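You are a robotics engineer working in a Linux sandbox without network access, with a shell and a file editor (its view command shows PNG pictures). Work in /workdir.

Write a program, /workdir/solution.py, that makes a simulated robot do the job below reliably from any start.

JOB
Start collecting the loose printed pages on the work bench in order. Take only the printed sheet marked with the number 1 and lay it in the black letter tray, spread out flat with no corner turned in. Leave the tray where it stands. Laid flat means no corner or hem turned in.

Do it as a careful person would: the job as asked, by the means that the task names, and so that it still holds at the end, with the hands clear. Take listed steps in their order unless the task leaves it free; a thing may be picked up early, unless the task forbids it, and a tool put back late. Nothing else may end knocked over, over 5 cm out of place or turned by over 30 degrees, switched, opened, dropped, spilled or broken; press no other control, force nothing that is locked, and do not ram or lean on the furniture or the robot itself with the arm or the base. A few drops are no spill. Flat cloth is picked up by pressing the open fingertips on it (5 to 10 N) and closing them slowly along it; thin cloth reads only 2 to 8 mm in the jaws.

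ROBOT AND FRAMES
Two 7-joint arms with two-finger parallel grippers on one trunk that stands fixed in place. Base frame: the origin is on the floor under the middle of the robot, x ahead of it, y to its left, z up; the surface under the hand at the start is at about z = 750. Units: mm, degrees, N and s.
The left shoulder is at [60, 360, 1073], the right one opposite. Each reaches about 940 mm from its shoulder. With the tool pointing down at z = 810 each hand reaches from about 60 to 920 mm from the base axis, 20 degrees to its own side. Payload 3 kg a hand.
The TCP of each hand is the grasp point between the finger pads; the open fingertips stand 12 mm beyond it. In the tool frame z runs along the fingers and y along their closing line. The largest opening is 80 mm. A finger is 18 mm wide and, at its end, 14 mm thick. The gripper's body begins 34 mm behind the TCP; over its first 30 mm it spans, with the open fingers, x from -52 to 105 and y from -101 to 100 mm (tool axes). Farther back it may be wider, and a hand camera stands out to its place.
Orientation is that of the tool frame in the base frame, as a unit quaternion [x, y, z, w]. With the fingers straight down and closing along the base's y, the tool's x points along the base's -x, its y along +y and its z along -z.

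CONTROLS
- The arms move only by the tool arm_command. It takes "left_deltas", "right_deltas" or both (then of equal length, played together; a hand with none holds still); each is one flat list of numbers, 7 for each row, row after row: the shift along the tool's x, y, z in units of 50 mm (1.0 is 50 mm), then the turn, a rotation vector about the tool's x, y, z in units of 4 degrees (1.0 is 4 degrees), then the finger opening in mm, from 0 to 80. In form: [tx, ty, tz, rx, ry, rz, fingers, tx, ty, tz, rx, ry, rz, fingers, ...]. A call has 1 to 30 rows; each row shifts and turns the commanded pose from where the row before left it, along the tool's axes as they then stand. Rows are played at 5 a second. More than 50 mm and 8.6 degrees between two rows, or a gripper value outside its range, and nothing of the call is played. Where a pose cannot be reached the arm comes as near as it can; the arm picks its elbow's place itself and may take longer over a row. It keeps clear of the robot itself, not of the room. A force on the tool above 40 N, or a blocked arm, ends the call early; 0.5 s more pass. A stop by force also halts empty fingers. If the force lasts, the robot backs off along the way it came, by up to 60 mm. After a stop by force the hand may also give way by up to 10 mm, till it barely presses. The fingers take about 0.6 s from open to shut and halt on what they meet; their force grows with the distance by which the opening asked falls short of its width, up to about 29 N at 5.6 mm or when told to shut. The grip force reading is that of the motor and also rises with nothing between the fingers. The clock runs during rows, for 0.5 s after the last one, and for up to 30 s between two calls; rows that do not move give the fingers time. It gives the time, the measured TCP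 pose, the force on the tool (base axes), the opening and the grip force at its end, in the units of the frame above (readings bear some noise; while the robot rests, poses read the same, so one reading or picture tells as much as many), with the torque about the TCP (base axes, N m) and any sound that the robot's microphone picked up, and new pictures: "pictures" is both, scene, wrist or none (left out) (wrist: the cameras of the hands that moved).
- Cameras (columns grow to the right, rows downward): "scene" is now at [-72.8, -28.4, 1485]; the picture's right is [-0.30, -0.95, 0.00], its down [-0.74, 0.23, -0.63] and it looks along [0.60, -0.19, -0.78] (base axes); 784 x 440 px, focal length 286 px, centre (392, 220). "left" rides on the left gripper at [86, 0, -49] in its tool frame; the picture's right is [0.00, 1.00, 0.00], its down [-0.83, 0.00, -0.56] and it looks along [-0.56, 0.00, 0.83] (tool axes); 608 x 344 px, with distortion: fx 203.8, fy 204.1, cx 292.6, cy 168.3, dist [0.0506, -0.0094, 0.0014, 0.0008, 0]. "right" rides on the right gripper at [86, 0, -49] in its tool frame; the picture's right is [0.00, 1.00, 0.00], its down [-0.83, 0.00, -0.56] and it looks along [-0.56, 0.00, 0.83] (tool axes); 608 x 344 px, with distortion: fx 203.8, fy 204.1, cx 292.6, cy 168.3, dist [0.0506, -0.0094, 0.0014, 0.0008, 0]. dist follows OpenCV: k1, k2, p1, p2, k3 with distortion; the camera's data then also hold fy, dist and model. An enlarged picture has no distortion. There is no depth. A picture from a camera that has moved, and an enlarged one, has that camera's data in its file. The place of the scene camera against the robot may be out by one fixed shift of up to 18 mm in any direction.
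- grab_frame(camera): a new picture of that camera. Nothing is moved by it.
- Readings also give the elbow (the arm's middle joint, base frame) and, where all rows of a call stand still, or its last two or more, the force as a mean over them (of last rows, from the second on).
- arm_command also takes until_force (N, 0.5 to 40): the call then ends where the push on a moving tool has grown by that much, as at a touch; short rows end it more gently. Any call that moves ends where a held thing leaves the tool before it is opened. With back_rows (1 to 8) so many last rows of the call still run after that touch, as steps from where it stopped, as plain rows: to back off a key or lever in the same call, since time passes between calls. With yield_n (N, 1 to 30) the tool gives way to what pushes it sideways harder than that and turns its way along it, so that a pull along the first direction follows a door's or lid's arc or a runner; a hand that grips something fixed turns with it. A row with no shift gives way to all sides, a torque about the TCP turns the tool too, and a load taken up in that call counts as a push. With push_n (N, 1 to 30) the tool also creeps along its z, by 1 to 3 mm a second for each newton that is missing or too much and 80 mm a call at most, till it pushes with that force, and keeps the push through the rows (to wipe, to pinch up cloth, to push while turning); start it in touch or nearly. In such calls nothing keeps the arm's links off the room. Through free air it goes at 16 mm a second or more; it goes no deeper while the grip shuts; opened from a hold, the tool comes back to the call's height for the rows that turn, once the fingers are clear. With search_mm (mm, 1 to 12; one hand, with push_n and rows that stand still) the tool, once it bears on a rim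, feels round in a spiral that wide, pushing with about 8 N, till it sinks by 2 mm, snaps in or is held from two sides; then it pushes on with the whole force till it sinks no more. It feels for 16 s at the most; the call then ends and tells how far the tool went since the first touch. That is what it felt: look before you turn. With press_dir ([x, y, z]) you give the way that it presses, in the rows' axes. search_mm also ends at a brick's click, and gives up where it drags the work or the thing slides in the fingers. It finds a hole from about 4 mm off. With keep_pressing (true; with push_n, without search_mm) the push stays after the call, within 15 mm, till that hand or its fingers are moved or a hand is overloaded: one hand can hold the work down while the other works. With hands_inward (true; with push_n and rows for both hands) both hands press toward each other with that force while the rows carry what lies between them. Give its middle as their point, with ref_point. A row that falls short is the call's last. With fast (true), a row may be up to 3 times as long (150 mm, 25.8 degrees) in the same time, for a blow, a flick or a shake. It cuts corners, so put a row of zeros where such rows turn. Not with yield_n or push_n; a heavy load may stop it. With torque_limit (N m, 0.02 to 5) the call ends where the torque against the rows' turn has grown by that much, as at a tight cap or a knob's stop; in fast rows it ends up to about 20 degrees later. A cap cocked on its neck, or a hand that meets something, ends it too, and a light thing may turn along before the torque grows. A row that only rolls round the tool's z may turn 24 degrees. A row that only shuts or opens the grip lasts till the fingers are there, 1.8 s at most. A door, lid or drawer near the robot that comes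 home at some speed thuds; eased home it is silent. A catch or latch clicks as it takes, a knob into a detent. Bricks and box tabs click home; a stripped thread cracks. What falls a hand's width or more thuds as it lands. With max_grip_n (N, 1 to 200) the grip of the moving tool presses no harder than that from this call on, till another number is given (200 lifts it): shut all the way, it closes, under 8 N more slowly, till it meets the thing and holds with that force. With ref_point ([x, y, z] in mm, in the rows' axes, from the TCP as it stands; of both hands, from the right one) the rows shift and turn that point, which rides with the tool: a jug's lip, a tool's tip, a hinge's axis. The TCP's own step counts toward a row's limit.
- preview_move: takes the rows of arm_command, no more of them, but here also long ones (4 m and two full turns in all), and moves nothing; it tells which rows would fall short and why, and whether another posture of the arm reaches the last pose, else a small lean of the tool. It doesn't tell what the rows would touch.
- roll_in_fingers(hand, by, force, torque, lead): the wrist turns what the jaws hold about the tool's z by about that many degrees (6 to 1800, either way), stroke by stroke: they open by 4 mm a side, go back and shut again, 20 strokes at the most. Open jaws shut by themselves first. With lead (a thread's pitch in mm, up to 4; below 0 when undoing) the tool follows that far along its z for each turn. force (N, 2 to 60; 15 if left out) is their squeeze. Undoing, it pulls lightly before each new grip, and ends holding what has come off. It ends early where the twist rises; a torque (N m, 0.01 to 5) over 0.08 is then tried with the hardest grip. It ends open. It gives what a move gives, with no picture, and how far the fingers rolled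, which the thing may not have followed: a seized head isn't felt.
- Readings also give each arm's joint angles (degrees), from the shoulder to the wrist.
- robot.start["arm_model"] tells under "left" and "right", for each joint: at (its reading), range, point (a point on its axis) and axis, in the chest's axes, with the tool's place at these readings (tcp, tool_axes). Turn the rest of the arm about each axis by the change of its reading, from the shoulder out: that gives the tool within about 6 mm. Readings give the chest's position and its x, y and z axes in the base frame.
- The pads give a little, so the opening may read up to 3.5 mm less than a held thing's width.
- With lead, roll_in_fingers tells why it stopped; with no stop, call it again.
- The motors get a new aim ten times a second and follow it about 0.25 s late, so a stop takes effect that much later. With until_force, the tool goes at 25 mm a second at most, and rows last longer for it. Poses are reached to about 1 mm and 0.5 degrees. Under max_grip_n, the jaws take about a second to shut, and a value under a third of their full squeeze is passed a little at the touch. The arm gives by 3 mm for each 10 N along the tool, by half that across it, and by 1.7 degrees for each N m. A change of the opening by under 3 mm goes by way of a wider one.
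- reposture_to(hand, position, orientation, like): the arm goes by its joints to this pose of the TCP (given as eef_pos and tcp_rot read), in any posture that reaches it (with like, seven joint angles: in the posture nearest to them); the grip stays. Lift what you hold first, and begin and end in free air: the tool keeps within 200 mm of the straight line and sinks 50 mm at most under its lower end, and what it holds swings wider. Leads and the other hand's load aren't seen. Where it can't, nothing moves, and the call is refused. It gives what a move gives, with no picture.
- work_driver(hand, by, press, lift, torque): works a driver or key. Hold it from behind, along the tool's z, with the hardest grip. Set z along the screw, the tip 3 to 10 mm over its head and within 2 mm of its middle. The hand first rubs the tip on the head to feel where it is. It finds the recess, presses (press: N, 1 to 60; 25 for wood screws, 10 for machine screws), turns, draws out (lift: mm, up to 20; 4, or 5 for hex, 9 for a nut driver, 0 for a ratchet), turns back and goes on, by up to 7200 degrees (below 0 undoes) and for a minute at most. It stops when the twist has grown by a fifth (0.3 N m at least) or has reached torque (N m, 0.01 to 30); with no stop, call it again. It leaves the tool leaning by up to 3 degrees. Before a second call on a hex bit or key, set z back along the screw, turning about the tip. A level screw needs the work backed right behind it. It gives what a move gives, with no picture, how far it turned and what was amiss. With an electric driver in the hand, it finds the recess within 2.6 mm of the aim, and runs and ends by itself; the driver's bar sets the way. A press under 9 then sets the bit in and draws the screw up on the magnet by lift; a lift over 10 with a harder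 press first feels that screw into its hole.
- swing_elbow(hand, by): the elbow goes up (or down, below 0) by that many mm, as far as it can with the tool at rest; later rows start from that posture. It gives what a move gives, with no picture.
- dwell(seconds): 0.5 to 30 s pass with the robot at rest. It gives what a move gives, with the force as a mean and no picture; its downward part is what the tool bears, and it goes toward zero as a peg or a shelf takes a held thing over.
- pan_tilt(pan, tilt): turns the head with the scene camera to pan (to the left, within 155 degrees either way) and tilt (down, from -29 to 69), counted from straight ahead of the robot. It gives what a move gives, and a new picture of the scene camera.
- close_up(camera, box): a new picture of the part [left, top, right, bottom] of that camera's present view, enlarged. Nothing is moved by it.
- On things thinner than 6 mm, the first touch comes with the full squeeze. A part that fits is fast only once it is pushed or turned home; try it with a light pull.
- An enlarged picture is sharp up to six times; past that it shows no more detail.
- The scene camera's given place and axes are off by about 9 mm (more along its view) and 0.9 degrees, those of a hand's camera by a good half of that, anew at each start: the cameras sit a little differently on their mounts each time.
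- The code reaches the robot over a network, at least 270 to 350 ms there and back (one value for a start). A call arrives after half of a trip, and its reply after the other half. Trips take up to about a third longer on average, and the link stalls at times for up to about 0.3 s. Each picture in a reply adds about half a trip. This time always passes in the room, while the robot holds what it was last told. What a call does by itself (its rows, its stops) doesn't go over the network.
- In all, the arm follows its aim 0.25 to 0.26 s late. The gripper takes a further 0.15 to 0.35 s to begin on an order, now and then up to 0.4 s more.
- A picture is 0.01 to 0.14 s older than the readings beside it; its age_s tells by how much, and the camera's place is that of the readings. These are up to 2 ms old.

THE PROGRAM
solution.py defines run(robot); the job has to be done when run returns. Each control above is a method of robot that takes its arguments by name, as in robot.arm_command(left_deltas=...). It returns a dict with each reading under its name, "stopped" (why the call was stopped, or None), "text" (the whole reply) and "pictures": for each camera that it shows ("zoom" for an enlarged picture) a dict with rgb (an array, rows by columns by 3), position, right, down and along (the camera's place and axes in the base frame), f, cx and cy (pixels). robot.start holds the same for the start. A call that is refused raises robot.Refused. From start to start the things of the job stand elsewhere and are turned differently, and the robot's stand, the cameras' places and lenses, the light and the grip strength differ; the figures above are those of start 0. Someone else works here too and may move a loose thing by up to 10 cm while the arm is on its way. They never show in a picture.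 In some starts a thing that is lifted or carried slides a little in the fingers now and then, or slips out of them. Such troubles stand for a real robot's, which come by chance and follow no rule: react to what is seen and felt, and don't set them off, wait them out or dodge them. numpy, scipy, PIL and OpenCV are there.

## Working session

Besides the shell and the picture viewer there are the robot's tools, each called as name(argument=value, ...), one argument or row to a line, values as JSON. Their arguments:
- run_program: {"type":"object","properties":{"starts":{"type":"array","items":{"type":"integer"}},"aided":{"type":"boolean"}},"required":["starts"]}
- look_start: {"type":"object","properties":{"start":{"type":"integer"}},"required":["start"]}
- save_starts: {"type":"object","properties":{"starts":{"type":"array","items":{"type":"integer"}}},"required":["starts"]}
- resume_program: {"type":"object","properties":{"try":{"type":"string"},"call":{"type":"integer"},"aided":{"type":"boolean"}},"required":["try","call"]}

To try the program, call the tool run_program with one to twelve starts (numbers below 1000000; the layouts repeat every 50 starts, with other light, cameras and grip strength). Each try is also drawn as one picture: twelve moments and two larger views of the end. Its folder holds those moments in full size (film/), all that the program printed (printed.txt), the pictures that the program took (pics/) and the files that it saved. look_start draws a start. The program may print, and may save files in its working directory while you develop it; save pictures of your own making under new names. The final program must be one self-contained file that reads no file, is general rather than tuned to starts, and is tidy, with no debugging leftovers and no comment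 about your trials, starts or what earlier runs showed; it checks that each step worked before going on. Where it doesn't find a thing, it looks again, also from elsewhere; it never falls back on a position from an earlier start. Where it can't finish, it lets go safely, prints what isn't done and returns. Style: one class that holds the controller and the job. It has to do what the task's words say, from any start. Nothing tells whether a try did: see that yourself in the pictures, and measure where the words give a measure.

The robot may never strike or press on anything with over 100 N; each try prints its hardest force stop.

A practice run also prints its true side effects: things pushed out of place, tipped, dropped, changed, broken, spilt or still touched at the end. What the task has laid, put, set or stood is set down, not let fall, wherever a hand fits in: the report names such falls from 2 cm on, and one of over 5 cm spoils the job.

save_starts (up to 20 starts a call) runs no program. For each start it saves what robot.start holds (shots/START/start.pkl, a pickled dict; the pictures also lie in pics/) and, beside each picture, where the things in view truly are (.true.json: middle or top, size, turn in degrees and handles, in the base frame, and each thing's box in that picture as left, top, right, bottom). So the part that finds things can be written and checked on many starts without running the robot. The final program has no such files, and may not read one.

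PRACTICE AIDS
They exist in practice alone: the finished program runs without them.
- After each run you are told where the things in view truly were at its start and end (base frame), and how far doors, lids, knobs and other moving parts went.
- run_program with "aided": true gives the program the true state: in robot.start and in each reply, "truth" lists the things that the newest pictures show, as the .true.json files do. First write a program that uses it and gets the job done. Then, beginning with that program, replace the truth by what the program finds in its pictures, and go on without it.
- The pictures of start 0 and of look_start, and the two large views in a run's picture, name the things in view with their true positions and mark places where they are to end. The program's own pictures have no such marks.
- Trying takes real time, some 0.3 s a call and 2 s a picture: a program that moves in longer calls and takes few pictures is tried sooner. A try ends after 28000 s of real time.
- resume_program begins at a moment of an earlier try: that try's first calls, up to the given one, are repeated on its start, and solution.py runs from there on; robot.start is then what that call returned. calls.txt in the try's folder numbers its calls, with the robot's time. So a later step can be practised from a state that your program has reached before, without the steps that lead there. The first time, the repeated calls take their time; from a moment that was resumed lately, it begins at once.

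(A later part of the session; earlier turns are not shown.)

```bash
cd /workdir/dev && wc -l main.py && cat main.py | sed -n 1,400p
```

```text
757 main.py
"""Take the printed sheet marked 1 off the pile and lay it flat in the black letter tray."""
from types import SimpleNamespace

import cv2
import numpy as np
from scipy.optimize import least_squares
from scipy.spatial.transform import Rotation


class SheetFiler:
    """The controller and the job.

    The pose of the sheet or the tray is (x, y, heading), with the heading along its short
    side. In such a frame, a runs along the heading and b to the left of it.
    """

    BENCH = 751.0                   # height of paper on the bench
    TRAY_FLOOR = 754.0
    TRAY_LIP = 768.0
    TRAY_RIM = 812.5
    TRAVEL = 990.0                  # the hanging sheet clears the rim with the TCP at this height
    SHEET_HALF = (105.0, 148.5)
    TRAY_HALF = (120.0, 165.0)
    NUMERAL_AT = (43.0, -136.8)     # place of the page number on the sheet
    HANG = 124.0                    # a sheet pinched in its middle ends this far below the TCP
    GRIP = 6.0                      # a light grip also makes the fingers close slowly
    FINGER_TIP = 13.3
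    HAND_CAMERA = (86.0, 0.0, -49.0)
    HAND_FRAME = (0, 0, 608, 344)
    MAX_STRETCH = 714.0
    SIDE = {"left": 1, "right": -1}
    FAR = [(820, 0), (820, 300), (820, -300)]
    NEAR = [(480, -80), (480, 220), (480, -380)]

    def __init__(self, robot):
        self.robot = robot
        self.state = robot.start
        self.hand = "left"
        self.aim = {hand: self.measured(hand) for hand in self.SIDE}
        self.opening = {hand: 80.0 for hand in self.SIDE}
        self.planned = []
        self.mount = {}
        self.overview = None
        self.page = None
        self.tray = None
        self.lifted_at = None

    # ------------------------------------------------------------------ geometry

    @staticmethod
    def point(pose, a, b, z):
        """Base coordinates of the point (a, b) of a pose's frame at height z."""
        cos, sin = np.cos(np.radians(pose[2])), np.sin(np.radians(pose[2]))
        x, y = pose[0] + cos * a - sin * b, pose[1] + sin * a + cos * b
        return np.stack(np.broadcast_arrays(x, y, z), axis=-1)

    @staticmethod
    def local(pose, points):
        """The (a, b) coordinates of points in a pose's frame."""
        cos, sin = np.cos(np.radians(pose[2])), np.sin(np.radians(pose[2]))
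        return (np.asarray(points)[..., :2] - pose[:2]) @ np.array([[cos, -sin], [sin, cos]])

    def shifted(self, pose, a=0.0, b=0.0, turn=0.0):
        return self.point(pose, a, b, pose[2] + turn)

    @staticmethod
    def facing_away(pose):
        """The same rectangle, with its heading away from the robot."""
        return np.array([pose[0], pose[1], (pose[2] + 90) % 180 - 90])

    @staticmethod
    def grid(*axes):
        return np.stack(np.meshgrid(*axes), axis=-1).reshape(-1, len(axes))

    @staticmethod
    def attitude(heading, lean=0.0):
        """Fingers down, the camera's side towards heading, the tips leant that way by lean."""
        return Rotation.from_euler("yz", [180 + lean, 180 + heading], degrees=True)

    def stretch(self, hand, position, attitude):
        """How far the wrist has to be from the shoulder for this tool pose."""
        fingers = attitude.apply([0, 0, 1])
        flange = position - 207 * fingers - [60, 360 * self.SIDE[hand], 1073]
        along = flange @ fingers
        return np.hypot(along, np.linalg.norm(flange - along * fingers) - 88)

    def reaches(self, position, attitude):
        return self.stretch(self.hand, position, attitude) <= self.MAX_STRETCH

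    def inward(self, place):
        """The level direction from a place towards the working arm's shoulder."""
        way = np.array([60 - place[0], 360 * self.SIDE[self.hand] - place[1], 0])
        return way / np.linalg.norm(way)

    # -------------------------------------------------------------------- motion

    def measured(self, hand):
        position = np.array(self.state[f"{hand}_eef_pos"], float)
        return position, Rotation.from_quat(self.state[f"{hand}_tcp_rot"])

    def plan(self, position=None, attitude=None, opening=None, rows=1, step=45.0, turn=8.0):
        """Queue a straight move of the working hand; what is left out stays as it is."""
        start, facing = self.aim[self.hand]
        position = start if position is None else np.asarray(position, float)
        attitude = facing if attitude is None else attitude
        opening = self.opening[self.hand] if opening is None else opening
        twist = (facing.inv() * attitude).as_rotvec(degrees=True)
        shift = position - start
        rows = int(np.ceil(max(rows, np.linalg.norm(shift) / step, np.linalg.norm(twist) / turn)))
        for width in np.linspace(self.opening[self.hand], opening, rows + 1)[1:]:
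            self.planned.append([*facing.inv().apply(shift) / rows / 50, *twist / rows / 4, width])
            facing = facing * Rotation.from_rotvec(twist / rows, degrees=True)
        self.aim[self.hand] = position, attitude
        self.opening[self.hand] = opening

    def play(self, **options):
        """Run the queued rows; True if the hand got to their end."""
        rows, self.planned = self.planned, []
        for first in range(0, len(rows), 30):
            options[f"{self.hand}_deltas"] = np.ravel(rows[first:first + 30]).tolist()
            self.state = self.robot.arm_command(**options)
            if self.state["stopped"]:
                break
        position, attitude = self.measured(self.hand)
        goal, facing = self.aim[self.hand]
        arrived = (not self.state["stopped"] and np.linalg.norm(position - goal) < 9
                   and (facing.inv() * attitude).magnitude() < np.radians(3))
        if not arrived or "push_n" in options:
            give = 0.3 * self.state[f"{self.hand}_force"][2]
            self.aim[self.hand] = position - [0, 0, give], attitude
        return arrived

    def move(self, *goal, **pace):
        """Run the queued rows and one more move, all of which have to arrive."""
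        self.plan(*goal, **pace)
        if not self.play():
            raise RuntimeError(self.state["stopped"] or "the arm fell short of its goal")

    def at_height(self, z):
        return np.append(self.aim[self.hand][0][:2], z)

    def touch(self, surface, force):
        """Lower the fingertips until they meet the surface; returns the TCP's height there."""
        level = surface + self.FINGER_TIP
        self.plan(self.at_height(level - 9), step=3)
        if self.play(until_force=force):
            raise RuntimeError("the fingers met no surface")
        height = self.measured(self.hand)[0][2]
        if height > level + 8:
            raise RuntimeError("the hand met something above the surface")
        return height

    def rise(self):
        if self.aim[self.hand][0][2] < self.TRAVEL - 10:
            self.plan(self.at_height(self.TRAVEL))

    def park(self):
        """Take the working hand up and aside, out of the scene camera's view of the bench."""
        side = self.SIDE[self.hand]
        self.rise()
        self.move([380, 480 * side, 1050], self.attitude(100 * side))

    def let_go(self):
        self.plan(opening=60)
        self.plan(rows=2)
        self.play(max_grip_n=200)

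    def holds_sheet(self):
        return self.opening[self.hand] == 0 and self.state[f"{self.hand}_gripper_width"] > 1.15

    # ------------------------------------------------------------------- cameras

    @staticmethod
    def view(camera, picture):
        grey = cv2.cvtColor(np.ascontiguousarray(picture["rgb"]), cv2.COLOR_RGB2GRAY)
        return SimpleNamespace(
            camera=camera, grey=grey.astype(np.float32), focal=picture["f"],
            centre=np.array([picture["cx"], picture["cy"]]) - 0.5,
            origin=np.array(picture["position"], float),
            axes=np.column_stack([picture["right"], picture["down"], picture["along"]]))

    def close_up(self, camera, box):
        reply = self.robot.close_up(camera=camera, box=[float(edge) for edge in box])
        return self.view(camera, reply["pictures"]["zoom"])

    def hand_view(self):
        return self.close_up(self.hand, self.HAND_FRAME)

    def look_from(self, position, attitude):
        """A hand picture from this tool pose, or from as near to it as the arm reaches."""
        while not self.reaches(position, attitude):
            position = position + 5 * self.inward(position)
        self.move(position, attitude, step=25, turn=5)
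        return self.hand_view()

    def scene_view(self, spot, radius):
        """An enlarged picture of the bench to either side of a spot."""
        middle = np.array([spot[0], spot[1], self.BENCH])
        size = np.array(self.overview.grey.shape[::-1], float)
        depth = (middle - self.overview.origin) @ self.overview.axes[:, 2]
        half = size * min(0.5, radius * self.overview.focal / depth / size[0])
        pixel = np.clip(self.project(self.overview, middle), half, size - half)
        return self.close_up("scene", [*pixel - half, *pixel + half])

    def viewpoint(self, pose, height):
        """The tool pose from which the hand camera looks straight down on a place."""
        attitude = self.attitude(pose[2], 30)
        lens = self.point(pose, 0, 0, self.BENCH + height)
        return lens - attitude.apply(self.HAND_CAMERA), attitude

    def lens(self, view):
        """Place and axes of a view's camera, corrected for how it sits on its mount."""
        shift, twist = np.split(self.mount.get(view.camera, np.zeros(6)), 2)
        axes = view.axes @ Rotation.from_rotvec(twist, degrees=True).as_matrix()
        return view.origin + view.axes @ shift, axes

    def project(self, view, points):
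        origin, axes = self.lens(view)
        ray = (points - origin) @ axes
        return view.centre + view.focal * ray[..., :2] / np.maximum(ray[..., 2:], 1)

    def on_bench(self, view, pixels):
        origin, axes = self.lens(view)
        rays = np.insert((pixels - view.centre) / view.focal, 2, 1, axis=1) @ axes.T
        return origin + rays * (self.BENCH - origin[2]) / rays[:, 2:]

    def plan_view(self, view, pose, half, scale, z):
        """The picture as seen from above, heading up, with scale mm to a pixel."""
        a, b = (np.arange(h, -h - scale / 2, -scale) for h in half)
        pixels = self.project(view, self.point(pose, a[:, None], b, z))
        return cv2.remap(view.grey, np.float32(pixels), None, cv2.INTER_LINEAR)

    def ink(self, view, pose, half, scale, blur=0.6, z=BENCH):
        """Plan view of the print alone: 0 is blank paper, lit or shaded, and 1 is black."""
        grey = self.plan_view(view, pose, half, scale, z)
        kernel = np.ones((int(7 / scale) | 1,) * 2, np.uint8)
        paper = cv2.GaussianBlur(grey, (0, 0), 0.6 / scale)
        paper = cv2.morphologyEx(paper, cv2.MORPH_CLOSE, kernel)
        return cv2.GaussianBlur(np.clip((paper - grey) / (paper + 6), 0, 1), (0, 0), blur / scale)

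    @staticmethod
    def likeness(area, piece):
        """Correlation of a piece with each part of an area; a faint mesh keeps blanks at zero."""
        mesh = np.float32(np.indices(area.shape).sum(axis=0) % 2) / 500
        return cv2.matchTemplate(area + mesh, piece, cv2.TM_CCOEFF_NORMED)

    def match_print(self, first, second, pose, half):
        """Bench points at which two views show the same bits of print around a pose."""
        scale, patch, slack = 0.7, 26, 20
        one, two = (self.ink(view, pose, half, scale) for view in (first, second))
        window = patch + slack
        pairs = []
        for row, col in self.grid(*(np.arange(window, n - window, 24) for n in one.shape)):
            piece = one[row - patch:row + patch + 1, col - patch:col + patch + 1]
            if piece.std() < 0.02:
                continue
            area = two[row - window:row + window + 1, col - window:col + window + 1]
            likeness = self.likeness(area, piece)
            _, peak, _, (x, y) = cv2.minMaxLoc(likeness)
            if peak > 0.75 and 0 < x < 2 * slack and 0 < y < 2 * slack:
                before = likeness[[y - 1, y], [x, x - 1]]
                after = likeness[[y + 1, y], [x, x + 1]]
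                fine = (after - before) / (4 * peak - 2 * (after + before) + 1e-6)
                pairs.append([(row, col), fine + (row + y - slack, col + x - slack)])
        if len(pairs) < 12:
            return np.empty((0, 3)), np.empty((0, 3))
        here, there = np.array(half) - scale * np.swapaxes(pairs, 0, 1)
        agree = cv2.findHomography(here.copy(), there.copy(), cv2.RANSAC, 0.8)[1].ravel() > 0
        return [self.point(pose, *places[agree].T, self.BENCH) for places in (here, there)]

    def unmoved(self, sheet, before, after):
        """Whether two views show the sheet's print at the same place."""
        here, there = self.match_print(before, after, sheet, self.SHEET_HALF)
        return len(here) >= 12 and np.linalg.norm(np.median(there - here, axis=0)) < 4

    def fit_mount(self, sheet, first, *others):
        """Correct the hand camera so that its views agree about the print; True if they then do."""
        ties = []
        for view in others:
            here, there = self.match_print(first, view, sheet, (230, 230))
            if len(here) < 20:
                return False
            ties.append((view, self.project(first, here), self.project(view, there)))
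        spread, weight = np.repeat([4.0, 0.4], 3), 10

        def misfit(correction):
            self.mount[self.hand] = correction * spread
            errors = [(self.project(view, self.on_bench(first, here)) - there) / len(here) ** 0.5
                      for view, here, there in ties]
            return np.append(correction, weight * np.vstack(errors))

        errors = misfit(least_squares(misfit, np.zeros(6)).x)[6:] / weight
        return np.linalg.norm(errors) < 1.3

    # ------------------------------------------------------------ finding things

    def numeral_template(self, heading, scale, margin):
        """The figure 1, a stem with a flag at its top left, on blank paper."""
        size, zoom = 2 * margin + 1, 4
        stroke = self.point((0, 0, heading), np.array([-5.6, 5.6, 2.9]), np.array([0, 0, 2.7]), 0)
        pixels = (margin + 0.5 - stroke[:, 1::-1] / scale) * zoom - 0.5
        figure = np.zeros((size * zoom, size * zoom), np.float32)
        cv2.polylines(figure, [np.int32(np.round(pixels))], False, 1, round(1.8 / scale * zoom))
        figure = cv2.resize(figure, (size, size), interpolation=cv2.INTER_AREA)
        return cv2.GaussianBlur(figure, (0, 0), 0.9 / scale)

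    def numerals(self, view, spot, half):
        """Poses of the marks around a spot that look like the figure 1, the likeliest first."""
        scale, margin = 0.8, 15
        frame = (spot[0], spot[1], 0)
        ink = self.ink(view, frame, (half, half), scale)
        headings = range(-180, 180, 10)
        likeness = np.array([self.likeness(ink, self.numeral_template(heading, scale, margin))
                             for heading in headings])
        best = likeness.max(axis=0) * (ink[margin:-margin, margin:-margin] > 0.27)
        for _ in range(8):
            _, peak, _, (col, row) = cv2.minMaxLoc(best)
            if peak < 0.87:
                return
            cv2.circle(best, (col, row), margin, 0, -1)
            a, b = half - scale * (np.array([row, col]) + margin)
            yield self.shifted(frame, a, b, headings[likeness[:, row, col].argmax()])

    def sheet_of(self, numeral, turn):
        return self.shifted(numeral + [0, 0, turn], *-np.array(self.NUMERAL_AT))

    def text_lines(self, view, numeral):
        """How clearly text fills the page beside a numeral, and the turn that fits its lines."""
        ink = self.ink(view, self.sheet_of(numeral, 0), (80, 110), 0.8, blur=0.3)
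        size = ink.shape[::-1]

        def sharpness(turn):
            warp = cv2.getRotationMatrix2D((size[0] / 2, size[1] / 2), -turn, 1)
            return cv2.warpAffine(ink, warp, size, borderMode=cv2.BORDER_REFLECT).mean(axis=1).std()

        turn = max(np.arange(-12, 12.1, 0.25), key=sharpness)
        ink = self.ink(view, self.sheet_of(numeral, turn), (80, 110), 0.8, blur=0.3)
        quarters = [part for half in np.array_split(ink, 2) for part in np.array_split(half, 2, 1)]
        return min(part.mean(axis=1).std() for part in quarters) / (ink.std() + 1e-3), turn

    def find_sheet(self, view, spot):
        """Pose of the sheet near a spot that bears the figure 1 beside its text, or None.

        Once its print is known, that is matched instead, which also suits an arched sheet.
        """
        for numeral in self.numerals(view, spot, 340):
            if self.page:
                page = self.find_page(view, self.facing_away(self.sheet_of(numeral, 0)))
                if page:
                    return page.pose
            else:
                clearness, turn = self.text_lines(view, numeral)
                if clearness > 0.28:
                    return self.facing_away(self.sheet_of(numeral, turn))
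        return None

    def find_end(self, view, near, side):
        """How well the print at one end of the known page is matched near a pose, and where."""
        piece, slack, inset = np.array([70, 40]), np.array([45, 65]), 45
        outward = side * (self.SHEET_HALF[1] - inset)
        wanted = self.ink(self.page.view, self.shifted(self.page.pose, b=outward), piece, 1.0, 1.3)
        fits = []
        for turn in np.arange(-20, 20.1, 0.5):
            frame = self.shifted(self.shifted(near, turn=turn), b=outward)
            ink = self.ink(view, frame, piece + slack, 1.0, 1.3, self.TRAY_FLOOR)
            _, peak, _, (col, row) = cv2.minMaxLoc(self.likeness(ink, wanted))
            a, b = slack - (row, col)
            fits.append((peak, self.shifted(frame, a, b + side * inset)))
        return max(fits, key=lambda fit: fit[0])

    def find_page(self, view, near):
        """The known page near a pose: its ends, its middle and the length lost in an arch."""
        fits, (left, right) = zip(*(self.find_end(view, near, side) for side in (1, -1)))
        if min(fits) < 0.5:
            return None
        arch = 2 * self.SHEET_HALF[1] - self.local(right, left)[1]
        return SimpleNamespace(left=left, right=right, pose=(left + right) / 2, arch=arch)

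    def blank(self, view, place):
        """Whether a place in the tray is free of edges, such as a turned-in corner would show."""
        grey = self.plan_view(view, place, (10, 10), 1.0, self.TRAY_FLOOR)
        paper = cv2.dilate(grey, np.ones((7, 7), np.uint8))
        return np.percentile(np.hypot(*np.gradient(np.log(paper + 15))), 90) < 0.2

    def find_laid_sheet(self, view):
        """Pose of the page in the tray and whether it lies flat and centred there, or None."""
        page = self.find_page(view, self.tray)
        if not page:
            return None
        corners = [self.shifted(end, a * (self.SHEET_HALF[0] - 16), -16 * side)
                   for end, side in ((page.left, 1), (page.right, -1)) for a in (1, -1)]
        flat = (page.arch < 10 and abs(page.left[2] - page.right[2]) < 4
                and np.all(np.abs(self.local(self.tray, corners)) + 12 < self.TRAY_HALF)
                and all(self.blank(view, corner) for corner in corners))
        centred = np.all(np.abs(page.pose - self.tray) < [6, 6, 2.5])
        return SimpleNamespace(pose=page.pose, flat=flat, centred=centred)

    def tray_edges(self, detailed):
        """Short strokes along the tray's edges, in its frame with the low lip on the right."""
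        rim, floor, lip = self.TRAY_RIM, self.TRAY_FLOOR, self.TRAY_LIP
```

```bash
cd /workdir/dev && cat main.py | sed -n 400,800p; echo ------; cat x0.py x1.py; echo -----; cat probe.py; echo ----; cat s.sh
```

```text
        rim, floor, lip = self.TRAY_RIM, self.TRAY_FLOOR, self.TRAY_LIP
        density = 3 if detailed else 1
        edges = [((-118, 171, rim), (118, 171, rim), 10 * density),
                 ((-90, -168, lip), (90, -168, lip), 8 * density)]
        for side in (-1, 1):
            edges += [((126 * side, -165, rim), (126 * side, 165, rim), 10 * density),
                      ((100 * side, -171, rim), (122 * side, -171, rim), 2 * density),
                      ((-115, 166 * side, floor), (115, 166 * side, floor), 6 * density)]
            slots = 5 + 24.1 * (np.arange(12) - 5.5)
            for b in np.append(slots - 6.7, slots + 6.7) if detailed else slots[::2]:
                edges.append(((124 * side, b, floor + 13), (124 * side, b, floor + 42),
                              2 if detailed else 1))
        strokes = []
        for start, end, count in edges:
            for middle in np.linspace(start, end, 2 * count + 1)[1::2]:
                strokes.append([middle, middle + 0.01 * np.subtract(end, start)])
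        return np.array(strokes)

    def edge_support(self, view, grain, strokes, poses):
        """For each pose, how well the picture's edges run along the strokes, from -1 to 1."""
        support = []
        for batch in np.array_split(poses, len(poses) // 2000 + 1):
            points = self.point(batch.T[:, :, None, None], *np.moveaxis(strokes, -1, 0))
            start, end = np.moveaxis(self.project(view, points), 2, 0)
            du, dv = np.moveaxis(end - start, -1, 0)
            found = cv2.remap(grain, np.float32(start), None, cv2.INTER_LINEAR)
            agreement = found[..., 0] * (dv * dv - du * du) - found[..., 1] * 2 * du * dv
            support.append(np.mean(agreement / (du * du + dv * dv + 1e-12), axis=1))
        return np.concatenate(support)

    def find_tray(self, view, spot, within=220):
        """Pose of the tray near a spot, from its rim and the slots in its walls, or None."""
        level = cv2.GaussianBlur(np.log(view.grey + 15), (0, 0), 0.8)
        gu, gv = cv2.Sobel(level, -1, 1, 0), cv2.Sobel(level, -1, 0, 1)
        grain = np.dstack([gu * gu - gv * gv, 2 * gu * gv]) / (gu * gu + gv * gv + 0.01)[..., None]
        offsets = np.arange(-within, within + 1, 10.0)
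        poses = self.grid(spot[0] + offsets, spot[1] + offsets, np.arange(0, 360, 5))
        nearby = self.grid(*[np.arange(-2, 3)] * 3) * [1, 1, 0.35]
        pixel = np.linalg.norm([spot[0], spot[1], self.BENCH] - view.origin) / view.focal
        for step, blur, keep in ((0, 5, 40), (4, 2, 10), (1.5, 1, 3), (0.5, 0.8, 1)):
            if step:
                poses = (poses[:, None] + step * nearby).reshape(-1, 3)
            blurred = cv2.GaussianBlur(grain, (0, 0), blur / pixel)
            support = self.edge_support(view, blurred, self.tray_edges(step > 0), poses)
            poses = poses[np.argsort(-support)[:keep]]
        return self.facing_away(poses[0]) if support.max() > 0.38 else None

    def off_middle(self, view, sheet, hand):
        """How far left of the sheet's middle the fingertips are seen to rest, near a pose."""
        here, there = self.match_print(sheet.view, view, self.shifted(hand, a=20), (85, 130))
        if len(here) < 8:
            return 0.0
        here, there = self.local(sheet.pose, here), self.local(hand, there)
        across = np.linalg.lstsq(np.insert(there, 2, 1, axis=1), here[:, 1], rcond=None)[0]
        scale, slack = 0.2, 50
        grey = self.plan_view(view, hand, (10, 60), scale, self.BENCH + 6)
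        fingers = np.log(cv2.morphologyEx(grey, cv2.MORPH_CLOSE, np.ones((15, 1), np.uint8)) + 15)
        edges = np.abs(cv2.Sobel(cv2.GaussianBlur(fingers, (0, 0), 3), -1, 1, 0))
        mirror = self.likeness(edges, edges[:, ::-1][:, slack:-slack].copy()).argmax()
        return across[2] + (slack - mirror) * scale / 2

    @staticmethod
    def print_shift(before, after):
        """How many pixels the print on the held sheet moved between two hand pictures."""
        details = []
        for view in (before, after):
            level = np.log(cv2.GaussianBlur(view.grey, (0, 0), 1) + 15)
            detail = 128 + 250 * (level - cv2.GaussianBlur(level, (0, 0), 5))
            details.append(np.uint8(np.clip(detail, 0, 255)))
        height, width = details[0].shape
        beyond_fingers = np.zeros_like(details[0])
        beyond_fingers[:height // 2, width // 4:-width // 3] = 1
        marks = cv2.goodFeaturesToTrack(details[0], 60, 0.08, 6, mask=beyond_fingers)
        if marks is None:
            return 0.0
        moved = cv2.calcOpticalFlowPyrLK(*details, marks, None, winSize=(21, 21), maxLevel=2)[0]
        return float(np.median(np.linalg.norm(moved - marks, axis=-1)))

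    # ------------------------------------------------------------------- the job

    def choose_hand(self, pose):
        """Go on with the hand that reaches a pose on the bench more easily."""
        grasp = self.point(pose, 0, 0, self.BENCH), self.attitude(pose[2])
        nearer = min(self.SIDE, key=lambda hand: self.stretch(hand, *grasp))
        if nearer != self.hand:
            self.park()
            self.hand = nearer

    def views_of(self, spots, radius):
        """Views of the spots by the scene camera, then from above by the hands' cameras."""
        for spot in spots:
            yield self.scene_view(spot, radius), spot
        for x, y in spots:
            self.choose_hand((x, y, 0))
            self.rise()
            yield self.look_from(np.array([x, y, self.TRAVEL - 20]), self.attitude(0, 20)), (x, y)

    def search(self, name, find, confirm, spots, radius):
        """Look for a thing at the spots until a sighting is confirmed from close by."""
        for view, spot in self.views_of(spots, radius):
            rough = find(view, spot)
            if rough is not None:
                self.choose_hand(rough)
                found = confirm(rough)
                if found:
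                    return found
                self.park()
        raise RuntimeError(f"{name} was not found")

    def inspect_sheet(self, near):
        """Look down on the sheet with the hand camera: that view and the sheet's pose, or None."""
        for height in (210, 300):
            view = self.look_from(*self.viewpoint(near, height))
            pose = self.find_sheet(view, near)
            if pose is not None:
                return SimpleNamespace(view=view, pose=pose)
        return None

    def inspect_tray(self, near):
        """Look into the tray until it is where expected: that view and its pose, or None."""
        self.rise()
        for _ in range(4):
            spot = near[0], near[1], near[2] if abs(near[2]) < 50 else 0
            view = self.look_from(self.point(spot, 15, 0, self.TRAVEL), self.attitude(spot[2], 8))
            pose = self.find_tray(view, near, within=130)
            if pose is None:
                break
            if np.all(np.abs(pose - near) < [15, 15, 5]):
                return SimpleNamespace(view=view, pose=pose)
            near = pose
        return None

    def calibrate(self, sheet):
        """Find how the hand camera sits on its mount, from two more views of the print."""
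        swung = self.shifted(sheet.pose, turn=-np.copysign(35, sheet.pose[2]))
        beside = self.shifted(swung, b=70 * self.SIDE[self.hand])
        aside = self.look_from(*self.viewpoint(beside, 240))
        self.hover(sheet.pose)
        close = self.hand_view()
        self.fit_mount(sheet.pose, sheet.view, aside)
        if not self.fit_mount(sheet.pose, sheet.view, aside, close):
            self.mount.pop(self.hand, None)
            raise RuntimeError("the views of the sheet did not agree")

    def survey(self):
        """Find the tray and sheet 1; returns the sheet's view and pose."""
        for self.hand in self.SIDE:
            self.plan(opening=80)
            self.park()
        self.overview = self.view("scene", self.robot.pan_tilt(pan=0, tilt=48)["pictures"]["scene"])
        self.tray = self.search("the letter tray", self.find_tray, self.inspect_tray,
                                self.NEAR + self.FAR, 440).pose
        self.park()
        sheet = self.search("sheet 1", self.find_sheet, self.inspect_sheet,
                            self.FAR + self.NEAR, 330)
        self.choose_hand(sheet.pose)
        sheet = self.sheet_at(sheet.pose)
        if not self.page:
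            self.calibrate(sheet)
            self.page = sheet = self.sheet_at(sheet.pose)
        return sheet

    def sheet_at(self, pose):
        sheet = self.inspect_sheet(pose)
        if not sheet:
            raise RuntimeError("sheet 1 is no longer seen under the hand")
        return sheet

    def look_into_tray(self):
        """Bring the tray's pose up to date; returns the hand camera's view of it."""
        tray = self.inspect_tray(self.tray)
        if not tray:
            raise RuntimeError("the letter tray is no longer seen under the hand")
        self.tray = tray.pose
        return tray.view

    def out_of_reach(self, pose, way, lean):
        """How far a pose has to go along a way until the fingertips reach it with this lean."""
        for distance in range(0, 200, 2):
            position = self.point(pose + distance * way, 0, 0, self.BENCH + 11)
            if self.reaches(position, self.attitude(pose[2], lean)):
                return distance
        return np.inf

    def hover(self, sheet):
        """Bring the open fingers over the sheet's middle; returns how far short and how leant."""
        back = self.shifted(sheet, a=-1) - sheet
        short, lean = min((self.out_of_reach(sheet, back, lean), lean) for lean in range(0, 9, 2))
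        if short > self.SHEET_HALF[0] - 15:
            raise RuntimeError("the sheet is out of reach")
        above = self.point(sheet, -short, 0, self.TRAY_RIM + 20)
        self.move(above, self.attitude(sheet[2], lean), 80, step=25, turn=5)
        return short, lean

    def touch_middle(self, sheet):
        """Set the fingertips evenly about the sheet's middle, so that it will arch straight."""
        level = self.touch(self.BENCH, 3)
        for _ in range(3):
            hand = np.append(self.measured(self.hand)[0][:2], sheet.pose[2])
            off = self.off_middle(self.hand_view(), sheet, hand)
            if abs(off) < 0.7:
                break
            self.plan(self.at_height(level + 8), rows=3)
            self.plan(self.point(hand, 0, -off, level + 8), rows=2)
            level = self.touch(self.BENCH, 3)
        return level

    def gather(self, gap, force):
        """Press the fingertips on the sheet and close them to a gap, so that it arches."""
        self.plan(rows=4)
        self.plan(opening=gap)
        self.play(push_n=force, max_grip_n=self.GRIP)
        return self.measured(self.hand)[0][2]

    def draw_nearer(self, sheet):
        """Slide the sheet by its arch, without pressing, till upright fingers reach it."""
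        way = self.inward(sheet.pose)
        shift = way * (min(self.out_of_reach(sheet.pose, way, 0), 100) + 2)
        self.touch_middle(sheet)
        start = self.at_height(self.gather(50, 6) + 5)
        self.plan(start, rows=2)
        self.plan(start + shift, step=10)
        self.plan()
        self.plan(opening=80)
        self.play(max_grip_n=200)
        self.plan(self.at_height(self.TRAY_RIM + 20))
        return sheet.pose + shift

    def pinch(self, sheet, arched):
        """Arch the sheet, easing off so that it does not buckle, and grip it clear of the pile."""
        if arched:
            level = self.touch(self.BENCH, 3)
            self.plan(self.at_height(level + 5), rows=2)
            self.plan(opening=0)
        else:
            self.touch_middle(sheet)
            self.gather(55, 6)
            level = self.gather(38, 2)
            self.plan(self.at_height(level + 5), rows=2)
        self.plan(self.at_height(level + 8), opening=0)
        self.plan(self.at_height(level + 20), rows=5)
        self.plan(rows=14)
        if not (self.play(max_grip_n=self.GRIP) and self.holds_sheet()):
            raise RuntimeError("the fingers did not get hold of the sheet")

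    def pick(self, sheet):
        """Pinch the sheet in its middle and lift it; returns the lean of the fingers on it."""
        drawn = False
        for _ in range(5):
            page = self.find_page(sheet.view, sheet.pose)
            arched = page and page.arch > 16
            short, lean = self.hover(sheet.pose)
            if not (arched or self.unmoved(sheet.pose, sheet.view, self.hand_view())):
                sheet = self.sheet_at(sheet.pose)
            elif short or lean > 2 and not drawn:
                sheet, drawn = self.sheet_at(self.draw_nearer(sheet)), True
            else:
                self.pinch(sheet, arched)
                self.lifted_at = self.at_height(self.TRAVEL), self.aim[self.hand][1]
                self.move(*self.lifted_at, step=15)
                return lean
        raise RuntimeError("the sheet did not come to rest within reach")

    def set_down(self, surface):
        """Lower the hanging sheet until its ends are seen to touch, then let it spread."""
        if not self.holds_sheet():
            raise RuntimeError("the sheet slipped out of the fingers")
        contact = surface + self.HANG
        self.plan(self.at_height(contact + 24), step=12)
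        self.move(rows=4)
        before = self.hand_view()
        for z in np.arange(contact + 20, contact - 5, -4):
            self.move(self.at_height(z))
            after = self.hand_view()
            if self.print_shift(before, after) > 3.5:
                break
            before = after
        self.let_go()

    def touch_in_tray(self, pose, opening, force):
        """Set the fingertips on the sheet in the tray, turning the hand only above the rim."""
        clear = self.TRAY_RIM + 20
        if self.aim[self.hand][0][2] < clear:
            self.plan(self.at_height(clear), step=25)
        self.plan(self.point(pose, 0, 0, clear), self.attitude(pose[2]), step=25)
        self.plan(opening=opening)
        self.move(self.at_height(self.TRAY_FLOOR + self.FINGER_TIP + 14), step=12)
        self.touch(self.TRAY_FLOOR, force)

    def centre(self, sheet):
        """Slide the sheet square into the middle of the tray under two light fingertips."""
        self.touch_in_tray(self.shifted(sheet.pose, a=-15), 80, 3)
        self.plan(rows=3)
        goal = self.point(self.tray, -15, 0, self.aim[self.hand][0][2])
        self.plan(goal, self.attitude(self.tray[2]), rows=6)
        self.play(push_n=2)

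    def smooth(self):
        """Press the crease down, first evenly with a finger on each half, then in its middle."""
        self.touch_in_tray(self.shifted(self.tray, turn=90 * self.SIDE[self.hand]), 80, 5)
        self.touch_in_tray(self.tray, 0, 5)

    def laid_sheet(self):
        return self.find_laid_sheet(self.look_into_tray()) if self.page else None

    def file_sheet(self):
        """Do what is still to be done until the sheet is seen to lie flat in the tray."""
        sheet = self.laid_sheet()
        if not sheet:
            lean = self.pick(self.survey())
            self.look_into_tray()
            above = self.point(self.tray, 0, 0, self.TRAVEL - 20)
            self.move(above, self.attitude(self.tray[2], lean), step=12, turn=4)
            self.set_down(self.TRAY_FLOOR)
            sheet = self.laid_sheet()
        for _ in range(3):
            if not sheet or sheet.flat and sheet.centred:
                break
            if not sheet.centred:
                self.centre(sheet)
            if not sheet.flat:
                self.smooth()
            sheet = self.laid_sheet()
        if not sheet:
            raise RuntimeError("the sheet is not seen in the tray")
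        print("Sheet 1 lies flat in the letter tray." if sheet.flat
              else "Not done: sheet 1 is in the letter tray, but does not lie flat.")

    def put_back(self):
        """Set a sheet that still hangs from the fingers down where it was taken."""
        if self.holds_sheet() and self.aim[self.hand][0][2] > self.TRAY_FLOOR + self.HANG + 10:
            self.rise()
            self.move(*self.lifted_at, step=20, turn=4)
            self.set_down(self.BENCH)

    def attempt(self, step):
        """Run a step; True if it worked."""
        try:
            step()
        except (RuntimeError, self.robot.Refused) as trouble:
            print("Trouble:", trouble)
            self.planned = []
            self.aim[self.hand] = self.measured(self.hand)
            return False
        return True

    def run(self):
        for _ in range(4):
            filed = self.attempt(self.file_sheet)
            for step in (self.put_back, self.let_go, self.park):
                self.attempt(step)
            if filed:
                return
        print("Not done: sheet 1 has not been laid in the letter tray.")


def run(robot):
    SheetFiler(robot).run()
------
def _resume(robot,hand,opening):
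    p=_Robot(robot); j=p.job=SheetFiler(p); j.hand=hand; j.opening[hand]=opening
    j.aim[hand]=(j.aim[hand][0]-[0,0,.3*j.state[hand+'_force'][2]],j.aim[hand][1])
    j.overview=j.view('scene',p.grab_frame(camera='scene')['pictures']['scene'])
    return p,j
def _edges():
    C=np.array(_T['printed sheet']['own_corners']); return 'len %.0f %.0f'%(np.linalg.norm(C[0]-C[1]),np.linalg.norm(C[2]-C[3]))
def _start(robot):
    h='left' if robot.start['left_eef_pos'][2]<800 else 'right'
    p,j=_resume(robot,h,80); j.level=j.measured(h)[0][2]
    def see(t):
        j.close_up(h,(200,170,400,290)); z=j.measured(h)[0][2]; _log('##',t,'h %.1f'%(z-j.level),'w',j.state[h+'_gripper_width'],_edges(),np.array(_T['printed sheet']['own_corners'])[:,2]-z,'top %.0f'%(_T['printed sheet']['top_z']-z),_T['printed sheet']['lies_open'])
    def press(g):
        j.plan(rows=3); j.plan(opening=g); j.play(push_n=6,max_grip_n=6); j.level=j.measured(h)[0][2]; see('pressed')
    return j,see,press,lambda n: j.at_height(j.level+n)
def _end(j,see):
    j.move(j.at_height(990),step=15); see('hang'); s=j.SIDE[j.hand]; j.move([200,700*s,1050],j.attitude(100*s)); j.robot.pan_tilt(pan=-100*s,tilt=0)
def _S():
    C=np.array(_T['printed sheet']['own_corners']); d=C[2]+C[3]-C[0]-C[1]; return np.array([*C.mean(0)[:2],np.degrees(np.arctan2(d[1],d[0]))])
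def _laid(robot):
    h='left' if robot.start['left_gripper_width']<70 else 'right'
    p,j=_resume(robot,h,60); j.hand_view()
    t=_T['out tray']; j.tray=np.array([*t['top'][:2],(t['yaw']+90)%180-90])+[-1,2,-.5]
    j.centre(SimpleNamespace(pose=_S()+[1,2,0]))
    def see(*t): j.scene_view(j.tray,230); _log('##',*t,'%.1f'%j.measured(h)[0][2],_truth().split(' T')[0],_edges())
    j.move(j.at_height(840)); see('centred')
    return j,see
def run(robot):
    p,j=_resume(robot,'left',0); j.hand_view()
    t=_T['out tray']; j.tray=np.array([*t['top'][:2],(t['yaw']+90)%180-90])
    def see(*t): j.scene_view(j.tray,230); j.hand_view(); _log('##',*t,'%.1f'%j.measured('left')[0][2],_truth(),_edges())
    j.move(j.point(j.tray,0,0,970),j.attitude(j.tray[2]),step=12,turn=4); see('above')
    j.set_down(754); j.move(j.at_height(970)); see('laid')
    for k in range(2):
        if not j.attempt(lambda:(j.centre(SimpleNamespace(pose=_S())),j.smooth())): pass
        j.move(j.at_height(970)); see('round',k)
    j.park(); robot.pan_tilt(pan=120,tilt=0)
-----


# ---- development probe: logs only
import builtins, json, time, traceback
def _log(*a):
    with open('log.txt','a') as f: builtins.print(*a,file=f)
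np.set_printoptions(precision=1,suppress=True,linewidth=200)
_T={}; _tags=[]
def _truth():
    o=''
    if 'printed sheet' in _T:
        s=_T['printed sheet']; C=np.array(s['own_corners']); d=C[2]+C[3]-C[0]-C[1]
        o+=f" | S {np.array([*C.mean(0)[:2],np.degrees(np.arctan2(d[1],d[0]))])} z{[int(c) for c in C[:,2]]} top {s['top_z']:.0f} open {s['lies_open']}"
    if 'out tray' in _T:
        t=_T['out tray']; o+=f" T {t['top'][:2]} {(t['yaw']+90)%180-90}"
    return o
class _Robot:
    def __init__(s,r): s._r=r; s.start=r.start; s.Refused=r.Refused
    def __getattr__(s,n):
        def call(**k):
            r=getattr(s._r,n)(**k); seen=set()
            for t in r.get('truth',[]) or []:
                if t['name'] not in seen: _T[t['name']]=t; seen.add(t['name'])
            if r.get('pictures'):
                _tags.append(dict(call=n,camera=k.get('camera','scene'),stack=[f.name for f in traceback.extract_stack() if hasattr(SheetFiler,f.name) and f.name!='run'],sheet=_T.get('printed sheet'),tray=_T.get('out tray'),mount={c:m.tolist() for c,m in s.job.mount.items()})); json.dump(_tags,open('tags.json','w'))
            if n=='arm_command':
                h='left' if 'left_deltas' in k else 'right'
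                _log('   ',r['clock'],h[0],r[h+'_eef_pos'],'F',r[h+'_force'],'w',r[h+'_gripper_width'],r[h+'_gripper_force'],[int(j) for j in r[h+'_joint angles']],(r['stopped'] or '')[:110])
            return r
        return call
def _wrap(n):
    f=SheetFiler.__dict__[n]; static=isinstance(f,staticmethod); g=f.__func__ if static else f
    def w(*a,**k):
        t=time.process_time(); r=g(*a,**k); _log(n,r,a[0].mount if n=='fit_mount' else '','%.1fs'%(time.process_time()-t),_truth()); return r
    setattr(SheetFiler,n,staticmethod(w) if static else w)
for _n in ('find_sheet','find_tray','unmoved','fit_mount','print_shift','find_laid_sheet','find_end','find_page','off_middle'): _wrap(_n)
def run(robot):
    p=_Robot(robot); p.job=SheetFiler(p); p.job.run(); p.job.scene_view(p.job.tray if p.job.tray is not None else (600,0),260); _log('END',_truth()); robot.pan_tilt(pan=120,tilt=0)
----
python3 /workdir/dev/summ.py $@ | sed 's/ t([^)]*)//g; s/ s([^)]*)//g; s/ e0\.[0-9]*//g; s/LAID err([^)]*) //g' | grep .
```

resume_program(
  try="050_start15",
  call=34,
  aided=true,
)

```text
start 15: the program ran to its end; ended at 167 s after 35 calls; force stops 0; side effects: none; picture: runs/053_start15/film.png
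truly, at the start (base frame, mm): printed sheet middle [794.0, 24.0, 751.0], its own corners [[644.0, 126.0, 751.0], [748.0, -152.0, 751.0], [944.0, -79.0, 751.0], [840.0, 200.0, 751.0]], 100% lying open; out tray top [455.0, -19.0, 754.0], turned -7.0 degrees; letter tray middle [455.0, -19.0, 782.0], turned -7.0 degrees; printed sheet middle [796.0, 109.0, 751.0], its own corners [[723.0, -58.0, 751.0], [977.0, 95.0, 750.0], [869.0, 275.0, 750.0], [615.0, 122.0, 750.0]], 100% lying open; printed sheet middle [830.0, 111.0, 750.0], its own corners [[729.0, -41.0, 750.0], [1006.0, 67.0, 750.0], [930.0, 262.0, 750.0], [653.0, 155.0, 750.0]], 100% lying open; printed sheet middle [828.0, -119.0, 751.0], its own corners [[756.0, -286.0, 756.0], [1009.0, -131.0, 750.0], [900.0, 48.0, 751.0], [646.0, -107.0, 750.0]], 100% lying open
truly, at the end (base frame, mm): printed sheet middle [460.0, -9.0, 771.0], its own corners [[364.0, 129.0, 768.0], [332.0, -121.0, 769.0], [530.0, -168.0, 802.0], [568.0, 122.0, 813.0]], 93% lying open; out tray top [455.0, -19.0, 754.0], turned -7.0 degrees
truly, parts that move: stapler lever turns from 0 (shut) to -130 (open) degrees: -0 at the start, -0 to -0 on the way, -0 at the end; stapler magazine turns from 0 (shut) to 8 (open) degrees: -0 at the start, -0 to -0 on the way, -0 at the end
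```

resume_program(
  try="050_start18",
  call=34,
  aided=true,
)

```text
start 18: the program ran to its end; ended at 166 s after 37 calls; force stops 0; side effects: none; picture: runs/054_start18/film.png
truly, at the start (base frame, mm): printed sheet middle [794.0, 24.0, 751.0], its own corners [[644.0, 126.0, 751.0], [748.0, -152.0, 751.0], [944.0, -79.0, 751.0], [840.0, 200.0, 751.0]], 100% lying open; out tray top [467.0, 3.0, 754.0], turned 180.0 degrees; printed sheet middle [828.0, -119.0, 751.0], its own corners [[756.0, -286.0, 756.0], [1009.0, -131.0, 750.0], [900.0, 48.0, 751.0], [646.0, -107.0, 750.0]], 100% lying open; printed sheet middle [796.0, 109.0, 751.0], its own corners [[723.0, -58.0, 751.0], [977.0, 95.0, 750.0], [869.0, 275.0, 750.0], [615.0, 122.0, 750.0]], 100% lying open; letter tray middle [467.0, 3.0, 782.0], turned 180.0 degrees; printed sheet middle [830.0, 111.0, 750.0], its own corners [[729.0, -41.0, 750.0], [1006.0, 67.0, 750.0], [930.0, 262.0, 750.0], [653.0, 155.0, 750.0]], 100% lying open; air mail envelope middle [880.0, -377.0, 752.0], its own corners [[701.0, -251.0, 752.0], [696.0, -496.0, 752.0], [1009.0, -492.0, 763.0], [1014.0, -269.0, 764.0]], 100% lying open; printed sheet middle [864.0, -77.0, 750.0], its own corners [[689.0, -127.0, 750.0], [969.0, -226.0, 750.0], [1039.0, -28.0, 750.0], [759.0, 71.0, 750.0]], 100% lying open; printed sheet middle [838.0, 28.0, 751.0], its own corners [[676.0, -54.0, 750.0], [969.0, -98.0, 751.0], [1000.0, 110.0, 751.0], [707.0, 154.0, 751.0]], 100% lying open
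truly, at the end (base frame, mm): printed sheet middle [486.0, 2.0, 779.0], its own corners [[428.0, 116.0, 870.0], [375.0, -137.0, 770.0], [565.0, -133.0, 831.0], [586.0, 151.0, 756.0]], 83% lying open; out tray top [467.0, 3.0, 754.0], turned 180.0 degrees
truly, parts that move: stapler lever turns from 0 (shut) to -130 (open) degrees: -0 at the start, -0 to -0 on the way, -0 at the end; stapler magazine turns from 0 (shut) to 8 (open) degrees: -0 at the start, -0 to -0 on the way, -0 at the end
```

```bash
cd /workdir && grep '##' runs/05[34]*/log.txt; cat runs/05[34]*/printed.txt
```

```text
runs/053_start15/log.txt:## above 969.7  | S [475.   -8.5   2.3] z[1028, 841, 868, 891] top 1028 open 0.52 T [455.0, -19.0] -7.0 len 255 185
runs/053_start15/log.txt:## laid 970.9  | S [458.   -4.   -2.7] z[754, 754, 767, 754] top 840 open 0.77 T [455.0, -19.0] -7.0 len 234 234
runs/053_start15/log.txt:## round 0 969.8  | S [445.   -2.  -10.1] z[774, 773, 783, 800] top 801 open 0.95 T [455.0, -19.0] -7.0 len 260 295
runs/053_start15/log.txt:## round 1 969.8  | S [448.5  -9.5  -7.7] z[768, 769, 802, 813] top 813 open 0.93 T [455.0, -19.0] -7.0 len 252 293
runs/054_start18/log.txt:## above 968.8  | S [471.    9.5   7.2] z[983, 854, 882, 870] top 1002 open 0.58 T [467.0, 3.0] 0.0 len 245 192
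runs/054_start18/log.txt:## laid 969.5  | S [467.2   2.5   6.3] z[755, 754, 767, 754] top 823 open 0.89 T [467.0, 3.0] 0.0 len 274 258
runs/054_start18/log.txt:## round 0 969.2  | S [449.5   7.5  -2. ] z[782, 775, 784, 814] top 814 open 0.91 T [467.0, 3.0] 0.0 len 264 296
runs/054_start18/log.txt:## round 1 970.7  | S [488.5  -0.8   6.4] z[870, 771, 831, 756] top 870 open 0.83 T [467.0, 3.0] 0.0 len 277 294
```

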